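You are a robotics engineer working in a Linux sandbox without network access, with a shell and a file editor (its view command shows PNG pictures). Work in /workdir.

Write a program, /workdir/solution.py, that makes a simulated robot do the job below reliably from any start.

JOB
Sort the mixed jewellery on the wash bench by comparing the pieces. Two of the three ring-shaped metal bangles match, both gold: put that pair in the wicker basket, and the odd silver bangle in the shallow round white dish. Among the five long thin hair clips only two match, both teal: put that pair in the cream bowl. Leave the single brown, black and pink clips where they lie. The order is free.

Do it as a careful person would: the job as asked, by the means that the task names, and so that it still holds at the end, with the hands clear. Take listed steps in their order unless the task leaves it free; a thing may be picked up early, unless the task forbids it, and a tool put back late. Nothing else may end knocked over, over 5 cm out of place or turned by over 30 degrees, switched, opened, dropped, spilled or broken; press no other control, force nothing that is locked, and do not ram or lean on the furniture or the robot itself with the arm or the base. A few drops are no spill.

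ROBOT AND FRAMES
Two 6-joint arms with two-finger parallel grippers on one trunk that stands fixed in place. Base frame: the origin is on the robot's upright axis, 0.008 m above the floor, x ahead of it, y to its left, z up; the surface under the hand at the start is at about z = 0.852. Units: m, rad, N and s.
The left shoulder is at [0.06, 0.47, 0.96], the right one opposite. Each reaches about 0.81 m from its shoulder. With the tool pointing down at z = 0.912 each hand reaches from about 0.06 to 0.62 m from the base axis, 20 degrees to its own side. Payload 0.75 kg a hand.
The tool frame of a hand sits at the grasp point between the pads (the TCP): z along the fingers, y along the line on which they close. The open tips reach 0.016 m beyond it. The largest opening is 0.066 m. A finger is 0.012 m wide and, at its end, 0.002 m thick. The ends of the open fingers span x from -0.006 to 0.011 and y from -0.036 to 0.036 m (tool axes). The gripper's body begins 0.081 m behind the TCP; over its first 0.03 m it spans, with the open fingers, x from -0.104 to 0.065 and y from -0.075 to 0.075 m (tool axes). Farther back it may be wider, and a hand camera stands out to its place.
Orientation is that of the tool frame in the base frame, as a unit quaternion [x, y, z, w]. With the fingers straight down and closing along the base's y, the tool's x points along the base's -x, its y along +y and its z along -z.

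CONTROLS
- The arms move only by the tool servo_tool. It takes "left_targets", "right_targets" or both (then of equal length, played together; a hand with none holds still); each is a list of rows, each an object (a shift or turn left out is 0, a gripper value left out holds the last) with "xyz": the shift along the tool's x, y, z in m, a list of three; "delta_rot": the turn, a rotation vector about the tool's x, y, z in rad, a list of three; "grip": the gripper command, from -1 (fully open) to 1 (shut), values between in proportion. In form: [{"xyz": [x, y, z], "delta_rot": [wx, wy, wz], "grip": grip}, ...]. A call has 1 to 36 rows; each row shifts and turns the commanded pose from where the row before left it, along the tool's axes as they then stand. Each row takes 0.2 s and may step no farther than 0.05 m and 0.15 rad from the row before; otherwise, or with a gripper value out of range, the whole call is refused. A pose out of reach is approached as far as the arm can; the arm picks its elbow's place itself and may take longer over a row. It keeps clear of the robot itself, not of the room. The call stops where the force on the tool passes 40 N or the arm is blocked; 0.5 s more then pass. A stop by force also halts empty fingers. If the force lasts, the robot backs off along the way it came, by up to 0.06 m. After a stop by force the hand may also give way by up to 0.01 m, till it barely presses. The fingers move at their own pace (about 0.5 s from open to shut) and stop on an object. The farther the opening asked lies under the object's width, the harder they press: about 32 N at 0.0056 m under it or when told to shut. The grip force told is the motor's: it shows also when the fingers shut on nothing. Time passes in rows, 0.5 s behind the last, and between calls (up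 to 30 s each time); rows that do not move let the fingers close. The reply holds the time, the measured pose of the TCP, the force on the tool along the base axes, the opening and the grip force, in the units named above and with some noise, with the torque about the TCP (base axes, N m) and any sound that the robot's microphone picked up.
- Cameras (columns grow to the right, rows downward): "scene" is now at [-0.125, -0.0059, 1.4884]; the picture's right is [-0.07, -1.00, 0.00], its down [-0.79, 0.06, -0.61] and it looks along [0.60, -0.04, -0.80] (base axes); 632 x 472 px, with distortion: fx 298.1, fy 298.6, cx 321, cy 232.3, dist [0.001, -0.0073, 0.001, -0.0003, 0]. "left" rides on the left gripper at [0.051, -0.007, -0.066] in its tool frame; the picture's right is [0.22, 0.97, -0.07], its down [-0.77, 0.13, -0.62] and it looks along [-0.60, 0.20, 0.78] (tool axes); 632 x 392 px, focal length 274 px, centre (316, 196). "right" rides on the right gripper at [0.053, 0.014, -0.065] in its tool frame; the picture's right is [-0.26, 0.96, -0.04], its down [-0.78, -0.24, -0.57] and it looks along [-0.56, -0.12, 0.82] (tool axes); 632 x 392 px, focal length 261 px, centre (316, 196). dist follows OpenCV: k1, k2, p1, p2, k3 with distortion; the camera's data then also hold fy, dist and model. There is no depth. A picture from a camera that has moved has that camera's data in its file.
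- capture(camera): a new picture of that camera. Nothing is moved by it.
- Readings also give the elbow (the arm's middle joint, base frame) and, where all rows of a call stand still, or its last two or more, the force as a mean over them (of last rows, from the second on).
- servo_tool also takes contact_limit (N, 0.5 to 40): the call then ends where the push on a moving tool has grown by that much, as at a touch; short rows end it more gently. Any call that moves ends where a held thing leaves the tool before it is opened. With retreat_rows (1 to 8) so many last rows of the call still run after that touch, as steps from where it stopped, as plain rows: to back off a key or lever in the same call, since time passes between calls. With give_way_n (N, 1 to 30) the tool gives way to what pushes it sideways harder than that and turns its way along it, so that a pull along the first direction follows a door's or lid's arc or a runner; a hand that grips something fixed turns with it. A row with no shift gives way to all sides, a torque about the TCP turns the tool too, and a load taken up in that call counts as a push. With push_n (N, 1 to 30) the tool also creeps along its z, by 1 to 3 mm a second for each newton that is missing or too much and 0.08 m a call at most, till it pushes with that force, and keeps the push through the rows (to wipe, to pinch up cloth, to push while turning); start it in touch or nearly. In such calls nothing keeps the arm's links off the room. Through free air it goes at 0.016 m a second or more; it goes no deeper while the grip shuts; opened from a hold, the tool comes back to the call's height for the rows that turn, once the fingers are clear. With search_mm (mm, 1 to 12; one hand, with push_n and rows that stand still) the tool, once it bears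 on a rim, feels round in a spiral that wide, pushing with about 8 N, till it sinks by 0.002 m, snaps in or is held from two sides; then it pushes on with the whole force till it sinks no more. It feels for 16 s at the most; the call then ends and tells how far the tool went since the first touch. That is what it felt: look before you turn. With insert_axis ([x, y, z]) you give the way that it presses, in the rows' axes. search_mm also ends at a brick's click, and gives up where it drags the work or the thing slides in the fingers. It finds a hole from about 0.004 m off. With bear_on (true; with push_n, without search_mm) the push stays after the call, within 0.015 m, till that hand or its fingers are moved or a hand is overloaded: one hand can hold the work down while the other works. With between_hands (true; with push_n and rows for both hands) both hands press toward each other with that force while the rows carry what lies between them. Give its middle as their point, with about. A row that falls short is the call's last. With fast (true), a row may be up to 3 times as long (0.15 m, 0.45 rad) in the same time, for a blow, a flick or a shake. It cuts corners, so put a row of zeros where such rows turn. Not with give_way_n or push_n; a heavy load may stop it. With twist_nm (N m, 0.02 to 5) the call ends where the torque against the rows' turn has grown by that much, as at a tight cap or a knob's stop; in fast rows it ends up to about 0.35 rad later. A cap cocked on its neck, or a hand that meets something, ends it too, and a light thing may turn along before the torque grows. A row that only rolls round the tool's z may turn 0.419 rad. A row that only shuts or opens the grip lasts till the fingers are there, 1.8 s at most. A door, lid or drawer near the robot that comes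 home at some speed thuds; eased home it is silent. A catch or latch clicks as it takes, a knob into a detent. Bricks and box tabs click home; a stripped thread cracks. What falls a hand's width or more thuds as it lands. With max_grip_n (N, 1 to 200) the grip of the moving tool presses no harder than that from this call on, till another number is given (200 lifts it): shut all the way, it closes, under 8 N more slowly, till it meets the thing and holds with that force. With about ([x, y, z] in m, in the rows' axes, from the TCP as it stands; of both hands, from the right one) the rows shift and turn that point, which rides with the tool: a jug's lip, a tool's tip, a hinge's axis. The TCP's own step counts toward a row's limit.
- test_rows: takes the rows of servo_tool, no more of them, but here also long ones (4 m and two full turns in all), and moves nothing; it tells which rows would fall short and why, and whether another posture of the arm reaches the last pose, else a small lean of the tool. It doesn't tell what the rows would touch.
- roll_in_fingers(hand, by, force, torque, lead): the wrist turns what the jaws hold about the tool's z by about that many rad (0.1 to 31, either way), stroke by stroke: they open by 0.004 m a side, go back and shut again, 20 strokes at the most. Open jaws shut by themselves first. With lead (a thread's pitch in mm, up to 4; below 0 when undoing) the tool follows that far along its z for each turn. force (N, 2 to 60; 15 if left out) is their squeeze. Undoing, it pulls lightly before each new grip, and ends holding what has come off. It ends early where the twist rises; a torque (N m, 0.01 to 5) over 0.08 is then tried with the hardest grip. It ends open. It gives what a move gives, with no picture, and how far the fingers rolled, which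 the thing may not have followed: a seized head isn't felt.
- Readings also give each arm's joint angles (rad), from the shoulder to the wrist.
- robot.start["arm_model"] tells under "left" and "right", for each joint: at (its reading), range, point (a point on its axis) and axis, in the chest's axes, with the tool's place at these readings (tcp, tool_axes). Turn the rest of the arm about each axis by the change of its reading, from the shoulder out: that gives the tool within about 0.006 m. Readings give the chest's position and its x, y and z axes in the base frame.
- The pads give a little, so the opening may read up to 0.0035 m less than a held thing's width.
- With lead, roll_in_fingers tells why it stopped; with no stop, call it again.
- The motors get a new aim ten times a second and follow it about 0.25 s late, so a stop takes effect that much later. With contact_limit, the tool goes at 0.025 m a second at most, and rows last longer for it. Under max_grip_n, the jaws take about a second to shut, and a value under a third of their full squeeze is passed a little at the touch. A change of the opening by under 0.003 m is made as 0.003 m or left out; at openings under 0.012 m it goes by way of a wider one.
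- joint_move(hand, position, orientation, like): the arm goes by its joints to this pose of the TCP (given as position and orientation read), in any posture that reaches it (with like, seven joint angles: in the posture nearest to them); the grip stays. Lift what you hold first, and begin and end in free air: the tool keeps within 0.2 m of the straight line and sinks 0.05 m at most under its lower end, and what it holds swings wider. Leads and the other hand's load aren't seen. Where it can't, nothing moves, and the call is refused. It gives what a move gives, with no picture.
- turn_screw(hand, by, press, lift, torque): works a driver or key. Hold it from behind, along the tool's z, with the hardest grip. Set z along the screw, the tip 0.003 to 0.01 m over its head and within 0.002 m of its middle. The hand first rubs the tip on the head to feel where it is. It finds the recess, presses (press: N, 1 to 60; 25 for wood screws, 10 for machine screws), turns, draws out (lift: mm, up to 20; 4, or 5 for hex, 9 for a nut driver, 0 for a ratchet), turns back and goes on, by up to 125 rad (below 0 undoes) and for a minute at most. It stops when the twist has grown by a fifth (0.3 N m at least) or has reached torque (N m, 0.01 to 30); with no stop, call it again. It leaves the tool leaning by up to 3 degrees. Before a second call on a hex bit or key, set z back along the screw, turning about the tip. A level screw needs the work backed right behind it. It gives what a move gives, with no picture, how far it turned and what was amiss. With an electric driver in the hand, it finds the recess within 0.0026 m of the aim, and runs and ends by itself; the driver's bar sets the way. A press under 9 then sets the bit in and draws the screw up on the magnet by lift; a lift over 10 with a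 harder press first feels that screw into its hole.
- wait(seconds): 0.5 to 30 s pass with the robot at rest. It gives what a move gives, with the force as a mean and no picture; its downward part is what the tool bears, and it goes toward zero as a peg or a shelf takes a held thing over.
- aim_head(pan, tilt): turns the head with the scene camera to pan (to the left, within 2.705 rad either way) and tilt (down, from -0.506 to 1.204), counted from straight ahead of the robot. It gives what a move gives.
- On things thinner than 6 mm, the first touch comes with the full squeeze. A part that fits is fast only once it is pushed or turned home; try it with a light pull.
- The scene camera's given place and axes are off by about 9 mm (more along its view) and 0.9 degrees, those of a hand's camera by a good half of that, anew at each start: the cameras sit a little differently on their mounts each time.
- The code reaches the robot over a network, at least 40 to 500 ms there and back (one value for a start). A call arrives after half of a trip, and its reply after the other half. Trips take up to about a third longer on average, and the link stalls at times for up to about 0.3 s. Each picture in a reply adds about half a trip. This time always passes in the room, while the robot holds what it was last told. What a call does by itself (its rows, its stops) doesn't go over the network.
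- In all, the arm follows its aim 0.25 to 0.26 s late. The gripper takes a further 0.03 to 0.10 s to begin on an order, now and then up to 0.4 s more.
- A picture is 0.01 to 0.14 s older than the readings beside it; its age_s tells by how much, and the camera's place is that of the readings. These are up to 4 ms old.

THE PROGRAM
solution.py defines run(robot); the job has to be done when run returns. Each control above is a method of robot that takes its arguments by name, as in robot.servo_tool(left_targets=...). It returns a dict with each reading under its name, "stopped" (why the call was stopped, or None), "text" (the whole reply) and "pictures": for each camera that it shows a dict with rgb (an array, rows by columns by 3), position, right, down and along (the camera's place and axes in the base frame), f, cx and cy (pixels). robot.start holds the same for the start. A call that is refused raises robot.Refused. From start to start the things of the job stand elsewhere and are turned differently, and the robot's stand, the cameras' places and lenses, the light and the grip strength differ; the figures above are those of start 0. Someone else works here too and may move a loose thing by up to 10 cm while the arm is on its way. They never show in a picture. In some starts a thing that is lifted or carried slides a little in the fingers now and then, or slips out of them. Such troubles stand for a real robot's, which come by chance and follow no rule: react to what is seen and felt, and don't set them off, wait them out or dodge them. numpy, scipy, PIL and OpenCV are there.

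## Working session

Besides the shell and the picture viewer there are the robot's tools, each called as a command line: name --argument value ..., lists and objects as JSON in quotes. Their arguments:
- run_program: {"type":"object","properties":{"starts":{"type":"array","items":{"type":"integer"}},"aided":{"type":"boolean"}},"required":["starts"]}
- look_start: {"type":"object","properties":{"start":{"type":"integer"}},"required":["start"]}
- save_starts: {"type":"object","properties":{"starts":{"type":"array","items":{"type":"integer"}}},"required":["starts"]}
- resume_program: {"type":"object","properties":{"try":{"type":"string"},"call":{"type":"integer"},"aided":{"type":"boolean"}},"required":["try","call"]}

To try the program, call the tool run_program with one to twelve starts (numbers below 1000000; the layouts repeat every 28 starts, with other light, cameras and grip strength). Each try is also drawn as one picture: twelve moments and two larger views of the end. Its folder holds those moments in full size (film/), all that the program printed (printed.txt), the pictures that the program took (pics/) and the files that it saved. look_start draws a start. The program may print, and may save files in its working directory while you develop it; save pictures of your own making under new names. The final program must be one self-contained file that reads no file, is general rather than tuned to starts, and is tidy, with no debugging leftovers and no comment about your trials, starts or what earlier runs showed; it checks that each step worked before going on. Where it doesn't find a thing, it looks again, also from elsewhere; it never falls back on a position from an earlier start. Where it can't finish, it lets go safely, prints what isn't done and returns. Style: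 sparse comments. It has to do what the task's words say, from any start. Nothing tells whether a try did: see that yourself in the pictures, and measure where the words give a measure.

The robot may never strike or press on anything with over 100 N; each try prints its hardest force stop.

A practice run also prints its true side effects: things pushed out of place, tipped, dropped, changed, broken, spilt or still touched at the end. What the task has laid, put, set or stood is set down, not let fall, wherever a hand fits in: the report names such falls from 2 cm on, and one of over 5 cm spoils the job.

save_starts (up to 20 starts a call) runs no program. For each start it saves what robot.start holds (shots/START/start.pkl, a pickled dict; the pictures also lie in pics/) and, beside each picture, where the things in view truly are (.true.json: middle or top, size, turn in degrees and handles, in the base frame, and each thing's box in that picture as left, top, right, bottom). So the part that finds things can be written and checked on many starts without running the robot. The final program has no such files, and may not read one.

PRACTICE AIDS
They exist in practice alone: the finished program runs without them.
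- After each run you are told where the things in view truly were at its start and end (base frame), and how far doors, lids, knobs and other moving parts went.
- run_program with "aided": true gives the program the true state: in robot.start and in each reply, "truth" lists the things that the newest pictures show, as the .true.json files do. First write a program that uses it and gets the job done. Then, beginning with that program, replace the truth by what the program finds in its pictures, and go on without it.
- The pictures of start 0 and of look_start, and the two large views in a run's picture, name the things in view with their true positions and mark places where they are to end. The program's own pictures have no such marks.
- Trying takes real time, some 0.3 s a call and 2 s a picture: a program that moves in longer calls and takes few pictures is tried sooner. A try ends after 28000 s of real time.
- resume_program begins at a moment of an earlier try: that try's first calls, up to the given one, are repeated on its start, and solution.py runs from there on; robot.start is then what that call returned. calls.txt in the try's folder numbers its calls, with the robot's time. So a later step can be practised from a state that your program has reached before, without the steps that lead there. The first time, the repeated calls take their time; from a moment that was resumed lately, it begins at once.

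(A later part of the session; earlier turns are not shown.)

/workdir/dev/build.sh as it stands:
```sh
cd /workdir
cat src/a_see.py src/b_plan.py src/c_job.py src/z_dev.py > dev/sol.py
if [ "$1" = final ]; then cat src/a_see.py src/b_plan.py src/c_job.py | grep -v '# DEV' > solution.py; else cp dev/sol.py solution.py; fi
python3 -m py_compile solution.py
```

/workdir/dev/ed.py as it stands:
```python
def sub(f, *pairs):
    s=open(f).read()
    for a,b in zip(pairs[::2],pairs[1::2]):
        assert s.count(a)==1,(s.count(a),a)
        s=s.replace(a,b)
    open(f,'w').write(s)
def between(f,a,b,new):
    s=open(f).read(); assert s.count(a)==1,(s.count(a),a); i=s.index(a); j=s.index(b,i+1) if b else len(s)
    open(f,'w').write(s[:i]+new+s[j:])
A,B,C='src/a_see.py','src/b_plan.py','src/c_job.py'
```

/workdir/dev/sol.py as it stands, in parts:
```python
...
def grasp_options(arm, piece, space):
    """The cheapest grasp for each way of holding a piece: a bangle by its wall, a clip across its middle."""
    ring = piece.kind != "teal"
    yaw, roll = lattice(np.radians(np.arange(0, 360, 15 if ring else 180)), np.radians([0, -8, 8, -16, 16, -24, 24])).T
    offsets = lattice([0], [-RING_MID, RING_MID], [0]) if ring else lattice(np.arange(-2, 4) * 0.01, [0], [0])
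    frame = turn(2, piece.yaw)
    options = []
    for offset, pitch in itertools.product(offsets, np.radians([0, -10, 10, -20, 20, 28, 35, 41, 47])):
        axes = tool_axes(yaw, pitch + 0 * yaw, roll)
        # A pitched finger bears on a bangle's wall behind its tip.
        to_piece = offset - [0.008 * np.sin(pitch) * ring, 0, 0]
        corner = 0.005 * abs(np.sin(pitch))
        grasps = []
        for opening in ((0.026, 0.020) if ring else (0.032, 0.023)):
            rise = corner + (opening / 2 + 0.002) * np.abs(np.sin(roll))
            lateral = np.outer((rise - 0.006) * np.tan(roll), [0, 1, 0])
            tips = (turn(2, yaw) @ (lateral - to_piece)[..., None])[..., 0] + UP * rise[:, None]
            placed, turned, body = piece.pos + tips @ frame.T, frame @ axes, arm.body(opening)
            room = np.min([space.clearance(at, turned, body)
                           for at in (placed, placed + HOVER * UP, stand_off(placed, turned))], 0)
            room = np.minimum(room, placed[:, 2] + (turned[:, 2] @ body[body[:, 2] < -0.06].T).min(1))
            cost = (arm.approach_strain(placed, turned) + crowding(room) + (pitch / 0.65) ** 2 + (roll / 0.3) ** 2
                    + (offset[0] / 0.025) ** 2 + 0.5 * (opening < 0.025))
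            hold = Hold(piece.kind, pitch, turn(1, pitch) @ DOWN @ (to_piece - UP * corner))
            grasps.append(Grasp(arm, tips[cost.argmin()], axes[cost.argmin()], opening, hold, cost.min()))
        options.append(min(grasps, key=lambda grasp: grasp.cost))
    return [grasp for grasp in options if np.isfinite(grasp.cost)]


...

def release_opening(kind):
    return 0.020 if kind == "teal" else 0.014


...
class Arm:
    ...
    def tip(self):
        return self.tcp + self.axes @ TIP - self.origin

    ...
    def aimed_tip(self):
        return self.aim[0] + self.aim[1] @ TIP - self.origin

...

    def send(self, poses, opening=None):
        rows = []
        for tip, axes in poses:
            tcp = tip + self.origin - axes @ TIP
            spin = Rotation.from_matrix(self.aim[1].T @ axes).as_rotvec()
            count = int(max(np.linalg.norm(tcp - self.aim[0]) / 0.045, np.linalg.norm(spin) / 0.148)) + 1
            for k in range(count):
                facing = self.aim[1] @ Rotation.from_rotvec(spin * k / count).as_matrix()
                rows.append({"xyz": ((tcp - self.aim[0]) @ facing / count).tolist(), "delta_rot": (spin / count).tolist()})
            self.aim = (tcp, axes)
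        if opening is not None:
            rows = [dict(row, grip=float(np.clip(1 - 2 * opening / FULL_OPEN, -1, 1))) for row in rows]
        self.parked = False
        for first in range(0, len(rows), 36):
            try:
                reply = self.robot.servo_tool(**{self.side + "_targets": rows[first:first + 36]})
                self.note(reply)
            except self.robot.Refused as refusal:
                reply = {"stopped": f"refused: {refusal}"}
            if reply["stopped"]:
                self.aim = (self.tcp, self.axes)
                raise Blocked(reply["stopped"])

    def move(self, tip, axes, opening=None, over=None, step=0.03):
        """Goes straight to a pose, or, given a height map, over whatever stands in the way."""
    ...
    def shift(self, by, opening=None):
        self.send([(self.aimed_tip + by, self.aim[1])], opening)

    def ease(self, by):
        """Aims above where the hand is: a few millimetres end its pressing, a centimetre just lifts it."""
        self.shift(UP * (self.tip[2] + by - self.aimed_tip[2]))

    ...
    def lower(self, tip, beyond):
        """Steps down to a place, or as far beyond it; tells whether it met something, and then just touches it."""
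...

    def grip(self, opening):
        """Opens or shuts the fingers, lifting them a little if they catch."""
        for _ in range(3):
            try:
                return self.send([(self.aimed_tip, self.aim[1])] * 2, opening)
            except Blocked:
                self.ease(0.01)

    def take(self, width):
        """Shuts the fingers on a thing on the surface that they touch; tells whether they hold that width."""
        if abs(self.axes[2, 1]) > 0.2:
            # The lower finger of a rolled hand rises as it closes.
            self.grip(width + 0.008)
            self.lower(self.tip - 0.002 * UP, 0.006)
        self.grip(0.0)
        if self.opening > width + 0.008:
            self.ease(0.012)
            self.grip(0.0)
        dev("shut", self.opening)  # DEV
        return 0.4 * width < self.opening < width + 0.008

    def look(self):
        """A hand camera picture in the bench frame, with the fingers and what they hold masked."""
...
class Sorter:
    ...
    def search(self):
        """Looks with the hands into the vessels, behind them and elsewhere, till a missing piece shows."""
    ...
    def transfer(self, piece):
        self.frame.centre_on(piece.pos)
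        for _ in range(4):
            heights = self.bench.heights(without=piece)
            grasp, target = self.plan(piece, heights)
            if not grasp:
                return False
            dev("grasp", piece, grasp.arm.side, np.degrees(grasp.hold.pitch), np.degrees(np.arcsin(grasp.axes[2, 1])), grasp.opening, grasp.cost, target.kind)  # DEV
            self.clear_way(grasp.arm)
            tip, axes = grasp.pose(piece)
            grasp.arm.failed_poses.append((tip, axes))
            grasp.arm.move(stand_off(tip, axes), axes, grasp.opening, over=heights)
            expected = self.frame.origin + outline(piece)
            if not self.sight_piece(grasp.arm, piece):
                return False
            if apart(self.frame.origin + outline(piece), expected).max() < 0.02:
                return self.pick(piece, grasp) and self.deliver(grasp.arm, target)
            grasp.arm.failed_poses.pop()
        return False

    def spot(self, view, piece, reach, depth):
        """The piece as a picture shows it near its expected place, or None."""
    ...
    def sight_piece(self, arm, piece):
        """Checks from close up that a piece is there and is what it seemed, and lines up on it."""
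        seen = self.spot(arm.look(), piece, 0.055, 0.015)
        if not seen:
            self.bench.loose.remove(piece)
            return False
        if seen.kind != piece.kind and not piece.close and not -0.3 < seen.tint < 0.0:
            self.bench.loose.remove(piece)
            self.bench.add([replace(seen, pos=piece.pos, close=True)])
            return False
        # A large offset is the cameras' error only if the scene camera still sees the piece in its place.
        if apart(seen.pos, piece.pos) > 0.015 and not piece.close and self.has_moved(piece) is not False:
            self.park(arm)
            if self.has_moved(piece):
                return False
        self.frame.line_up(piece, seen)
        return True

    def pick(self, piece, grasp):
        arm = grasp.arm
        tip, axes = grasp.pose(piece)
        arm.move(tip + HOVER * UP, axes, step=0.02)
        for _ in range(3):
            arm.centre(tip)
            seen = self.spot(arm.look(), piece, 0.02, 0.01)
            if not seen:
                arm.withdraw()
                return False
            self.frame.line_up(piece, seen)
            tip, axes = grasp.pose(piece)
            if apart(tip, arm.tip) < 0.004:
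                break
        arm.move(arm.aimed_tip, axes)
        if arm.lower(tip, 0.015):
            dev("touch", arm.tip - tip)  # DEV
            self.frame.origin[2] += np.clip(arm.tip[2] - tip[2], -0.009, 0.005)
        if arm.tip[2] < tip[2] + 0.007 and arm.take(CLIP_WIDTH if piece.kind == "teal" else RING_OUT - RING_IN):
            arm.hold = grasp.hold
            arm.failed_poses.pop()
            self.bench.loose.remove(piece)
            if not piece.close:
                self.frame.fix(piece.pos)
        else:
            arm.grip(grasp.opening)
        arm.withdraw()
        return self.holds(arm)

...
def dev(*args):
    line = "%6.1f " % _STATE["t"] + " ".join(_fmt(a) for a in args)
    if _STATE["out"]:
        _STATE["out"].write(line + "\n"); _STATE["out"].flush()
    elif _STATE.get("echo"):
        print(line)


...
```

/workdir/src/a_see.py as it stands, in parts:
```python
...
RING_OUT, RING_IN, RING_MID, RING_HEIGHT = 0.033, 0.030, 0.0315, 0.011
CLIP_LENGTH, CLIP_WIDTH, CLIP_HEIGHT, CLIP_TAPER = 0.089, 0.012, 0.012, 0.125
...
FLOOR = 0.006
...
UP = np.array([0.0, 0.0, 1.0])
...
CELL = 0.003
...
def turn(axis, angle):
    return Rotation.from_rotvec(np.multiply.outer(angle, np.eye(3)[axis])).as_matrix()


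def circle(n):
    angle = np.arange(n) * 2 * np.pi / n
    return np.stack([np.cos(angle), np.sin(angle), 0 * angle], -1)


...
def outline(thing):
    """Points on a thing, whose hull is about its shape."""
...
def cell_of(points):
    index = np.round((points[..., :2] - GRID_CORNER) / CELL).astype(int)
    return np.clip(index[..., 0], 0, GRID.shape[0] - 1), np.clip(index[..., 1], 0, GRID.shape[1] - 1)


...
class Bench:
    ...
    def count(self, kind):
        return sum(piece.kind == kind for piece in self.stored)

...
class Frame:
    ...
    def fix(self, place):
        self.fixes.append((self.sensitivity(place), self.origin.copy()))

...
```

View /workdir/dev/m0.png

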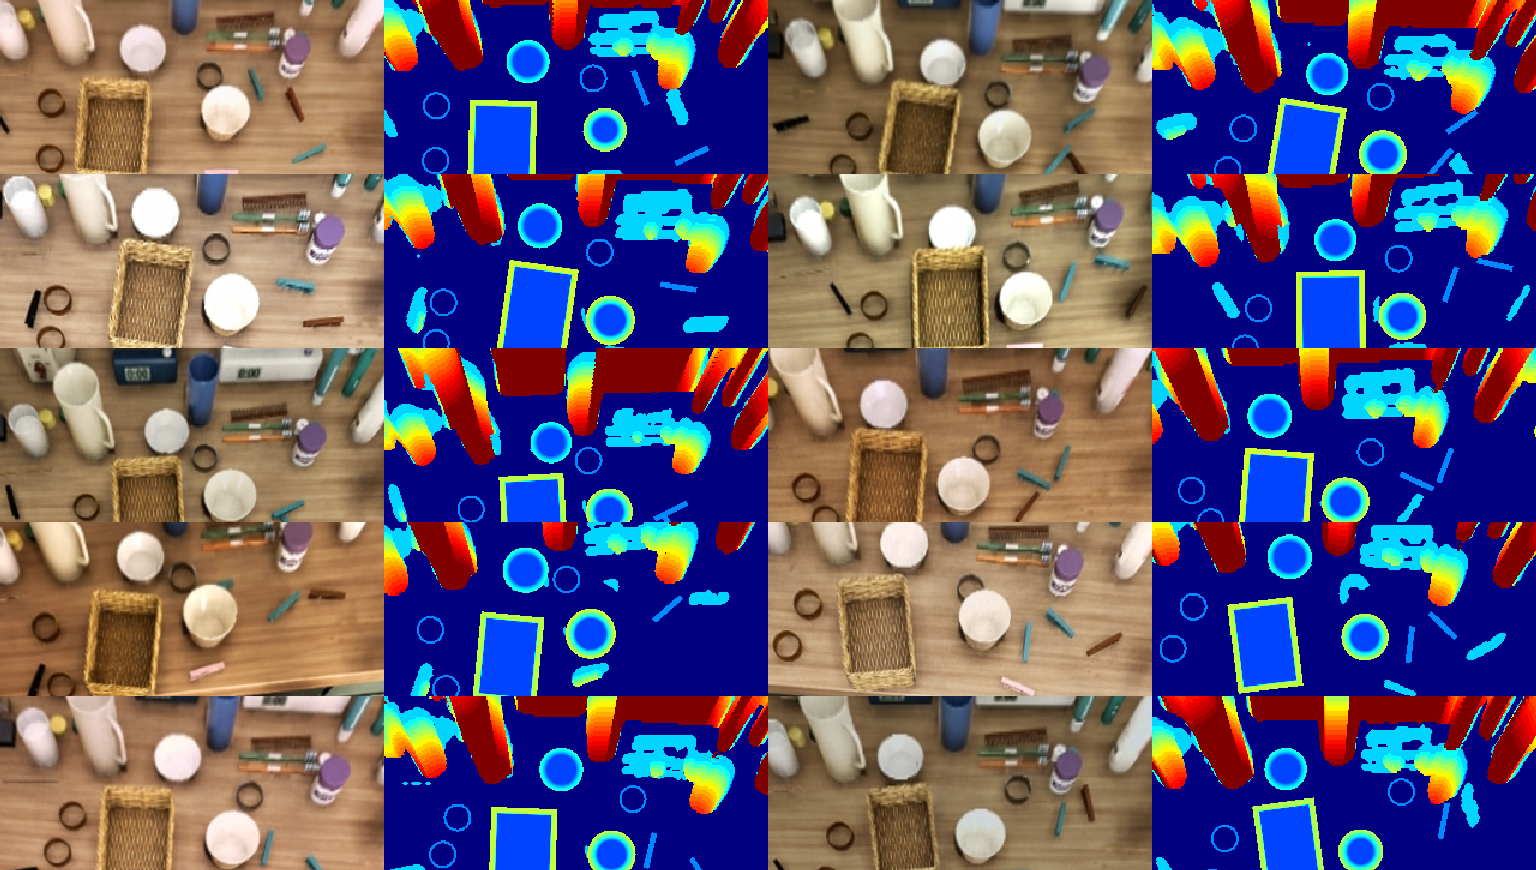

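```bash
cd /workdir && cat > /tmp/e.py <<'E'
import sys; sys.path.insert(0,'dev')
from ed import *
sub(B,'''                    + (offset[0] / 0.025) ** 2 + 0.5 * (opening < 0.025))
''','''                    + (offset[0] / 0.02) ** 2 + 0.5 * (opening < 0.025) + (overshoot / 0.001) ** 2)
''',
'''        grasps = []
''','''        # The upper finger of a rolled hand may pass over a clip's thin nose.
        overshoot = np.maximum(0, CLIP_WIDTH * np.abs(np.sin(roll)) + CLIP_TAPER * abs(offset[0]) - 0.003) * (not ring)
        grasps = []
''',
'''def release_opening(kind):''','''def way_out(piece, heights):
    """The direction that takes a piece away from what it nearly touches, or zero if it lies free."""
    room = CELL * ndimage.distance_transform_edt(heights <= FLOOR)
    points, ways = outline(piece), circle(16)
    nearness = np.exp(-room[cell_of(points + 0.01 * ways[:, None])] / 0.008).sum(1)
    return ways[nearness.argmin()] * (room[cell_of(points)].min() < 0.014)


def release_opening(kind):''',
'''    def send(self, poses, opening=None):''','''    def send(self, poses, opening=None, **options):''',
'''rows[first:first + 36]})''','''rows[first:first + 36]}, **options)''',
'''        self.shift(UP * (self.tip[2] + by - self.aimed_tip[2]))''','''        self.send([(self.tip + UP * by, self.axes)])''',
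'''    def grip(self, opening):''','''    def grip(self, opening, force=200):''',
'''* 2, opening)''','''* 2, opening, max_grip_n=force)''',
'''            self.grip(width + 0.008)
            self.lower(self.tip - 0.002 * UP, 0.006)
''','''            self.grip(width + 0.008)
            self.lower(self.tip - 0.002 * UP, 0.006)
        self.grip(0.0, force=5)
''')
sub(C,'self.pick(piece, grasp) and','self.pick(piece, grasp, way_out(piece, heights)) and',
'''    def pick(self, piece, grasp):
        arm = grasp.arm
''','''    def pick(self, piece, grasp, away):
        """Takes up a piece, shutting and lifting so that it moves away from a close neighbour."""
        arm, width = grasp.arm, CLIP_WIDTH if piece.kind == "teal" else RING_OUT - RING_IN
        across = grasp.axes[:, 1] * [1, 1, 0]
        grasp.tip = grasp.tip + across * (away @ turn(2, piece.yaw) @ across) * (grasp.opening - width) / 6
''',
'arm.take(CLIP_WIDTH if piece.kind == "teal" else RING_OUT - RING_IN)','arm.take(width)',
'''                self.frame.fix(piece.pos)
''','''                self.frame.fix(piece.pos)
            if piece.kind == "teal" and away.any():
                arm.move(arm.aimed_tip + 0.016 * away + 0.004 * UP, axes, step=0.004)
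''',
'self.spot(arm.look(), piece, 0.055, 0.015)','self.spot(arm.look(), piece, 0.055, 0.025)')
E
python3 /tmp/e.py; sh dev/build.sh; cat > dev/brief.py <<'E'
import sys,re,glob
for a in sys.argv[1:]:
  r,s=(a.split(':')+['*'])[:2]
  for d in sorted(glob.glob('runs/%03d_start%s'%(int(r),s))):
    out='== '+d
    for l in open(d+'/dev.txt'):
        w=l.split()
        if len(w)<2: continue
        n=lambda:[float(x) for x in re.findall(r'(?<![a-z])-?\d+\.?\d*(?:e-\d+)?',l[8:])]
        mm=lambda v:','.join('%d'%round(1000*x) for x in v)
        k=w[1]
        if k=='grasp': out+='\n%d %s %s %s p%s r%s c%s%s'%(float(w[0]),w[2][1:],w[3][:-6],w[-6][0],w[-5],w[-4],w[-2][:4],' BENCH'*(w[-1]=='bench'))
        elif k=='spot': m=re.search(r' s0?(\S+)',l[12:]); out+=' '+(m.group(1) if m else 'NONE')
        elif k=='touch': out+=' T'+mm(n())
        elif k=='shut': out+=' shut'+mm(n())
        elif k=='release': out+=' rel%.1f'%n()[0]
        elif k=='rim': out+=' rim%s(%.2f)'%(mm(n()[:3]),n()[3])
        elif k=='set': out+=' set%s%s'%('' if w[2]=='True' else 'NO',mm(n()[:3]))
        elif k=='cover': out+=' cov%.1f'%n()[0]
        elif k=='LOST': out+=' LOST'
        elif k=='inspect': out+=' I%d'%l.count('<')
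        elif k=='ncc' and float(w[3])<.7: out+=' ncc%s%.2f'%(w[2],float(w[3]))
        elif 'stopped' in l or 'refused' in l: out+=' STOP@%s'%w[0]
    print(out)
E
python3 dev/brief.py 10:1 10:5 10:7 10:8
```

```text
== runs/010_start1
7 gold 0.325,0.292 l p10 r0 c0.15 .88 .77 T-4,4,2 shut4 rel0.1 set-2,3,6 .75
49 gold 0.426,0.274 l p0 r0 c0.23 .85 .82 T-4,3,2 shut7 rel0.2 set-2,4,-2 .72
88 teal 0.273,-0.300 r p0 r0 c0.92 .73 .71 .67 T-5,-3,-1 shut11 rel0.8 rim2,-4,-2(0.67) set1,1,0 cov1.3
129 teal 0.464,-0.315 r p-20 r0 c3.57 .69 .67 T-3,-2,2 shut11 rel2.9 rim4,-10,-8(0.40) set-2,-3,5 cov2.1
173 silver 0.551,-0.117 r p41 r0 c7.63 .76 .70 .67 T0,-1,9 shut4 rel6.0 rim0,-6,-4(0.42) set0,0,-4 .59
== runs/010_start5
6 gold 0.312,0.190 l p10 r0 c0.47 .91 .90 T-3,3,2 shut4 rel0.4 set-2,2,-1 .75
46 gold 0.411,0.156 l p20 r0 c0.77 .87 .82 T-2,1,2 shut7 rel0.6 set-3,2,1 .75
85 teal 0.476,-0.325 r p10 r0 c1.75 .83
89 teal 0.465,-0.325 r p10 r0 c1.58 .84 .83 .80 T-4,-1,-1 shut11 rel1.3 rim-6,-1,-2(0.88) set0,0,-1 cov1.4
122 teal 0.521,-0.434 r p20 r0 c3.80 .80 .78 .80 T-1,0,1 shut11 rel2.9 rim-2,-4,-4(0.77) set-6,0,5 cov2.5
160 silver 0.536,-0.194 r p28 r0 c4.37 .83 .73 T-1,1,1 shut7 rel3.4 rim-9,-4,2(0.71) set0,1,0 .73
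== runs/010_start7
8 gold 0.237,0.182 l p0 r0 c0.10 .87
14 gold 0.237,0.182 l p0 r0 c0.09 .87 .86 T-2,4,3 shut4 rel0.1 set-2,3,-2 .81
60 gold 0.344,0.205 l p0 r0 c0.26 .85 .80 T-2,2,-1 shut4 rel0.2 set-1,3,-2 .75
113 teal 0.339,-0.294 r p-10 r0 c2.10 .80 .78 .79 T-3,-1,2 shut12 rel1.4 rim8,-15,5(0.68) set0,1,0 cov1.2
162 teal 0.282,-0.305 r p-10 r0 c3.46 .86 .76 .81 T-3,-2,2 shut12 rel3.2 rim5,-11,8(0.72) set-4,-2,5 cov1.8
215 silver 0.466,-0.089 r p41 r0 c5.23 .67
222 silver 0.465,-0.098 r p28 r0 c4.69 .59
226 silver 0.465,-0.087, r p41 r-8 c6.35 .72
232 silver 0.459,-0.087, r p41 r8 c5.94 .70 .63 .59 T1,1,4 shut7 rel3.6 rim-6,2,8(0.61) set1,0,-2 NONE NONE I1
== runs/010_start8
7 gold 0.312,0.276 l p0 r0 c0.08 .82 .77 T-3,2,1 shut4 rel0.1 set-2,2,-1 .73
51 gold 0.391,0.324 l p0 r0 c0.20 .79 .78 T-4,2,4 shut4 rel0.2 set-2,3,0 .73
93 teal 0.414,-0.239 r p-10 r-8 c1.89 .76 .74 T-3,-2,1 shut11 STOP@114.0 LOST
118 teal 0.420,-0.245 r p20 r8 c1.94 .84 .68 .62 T-3,-1,2 shut11 rel0.9 rim-2,-2,-2(0.80) set2,0,1 cov1.3
163 teal 0.453,-0.310 r p10 r0 c4.22 .78 .76 T-3,-2,-1 shut11 rel3.2 rim-2,1,1(0.41) set2,0,-1 cov2.2
209 silver 0.486,-0.124 l p41 r-16 c6.80 .81 .73 .73 T1,-1,-2 shut4 rel3.0 rim0,-1,-6(0.47) set0,0,1 .82
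```

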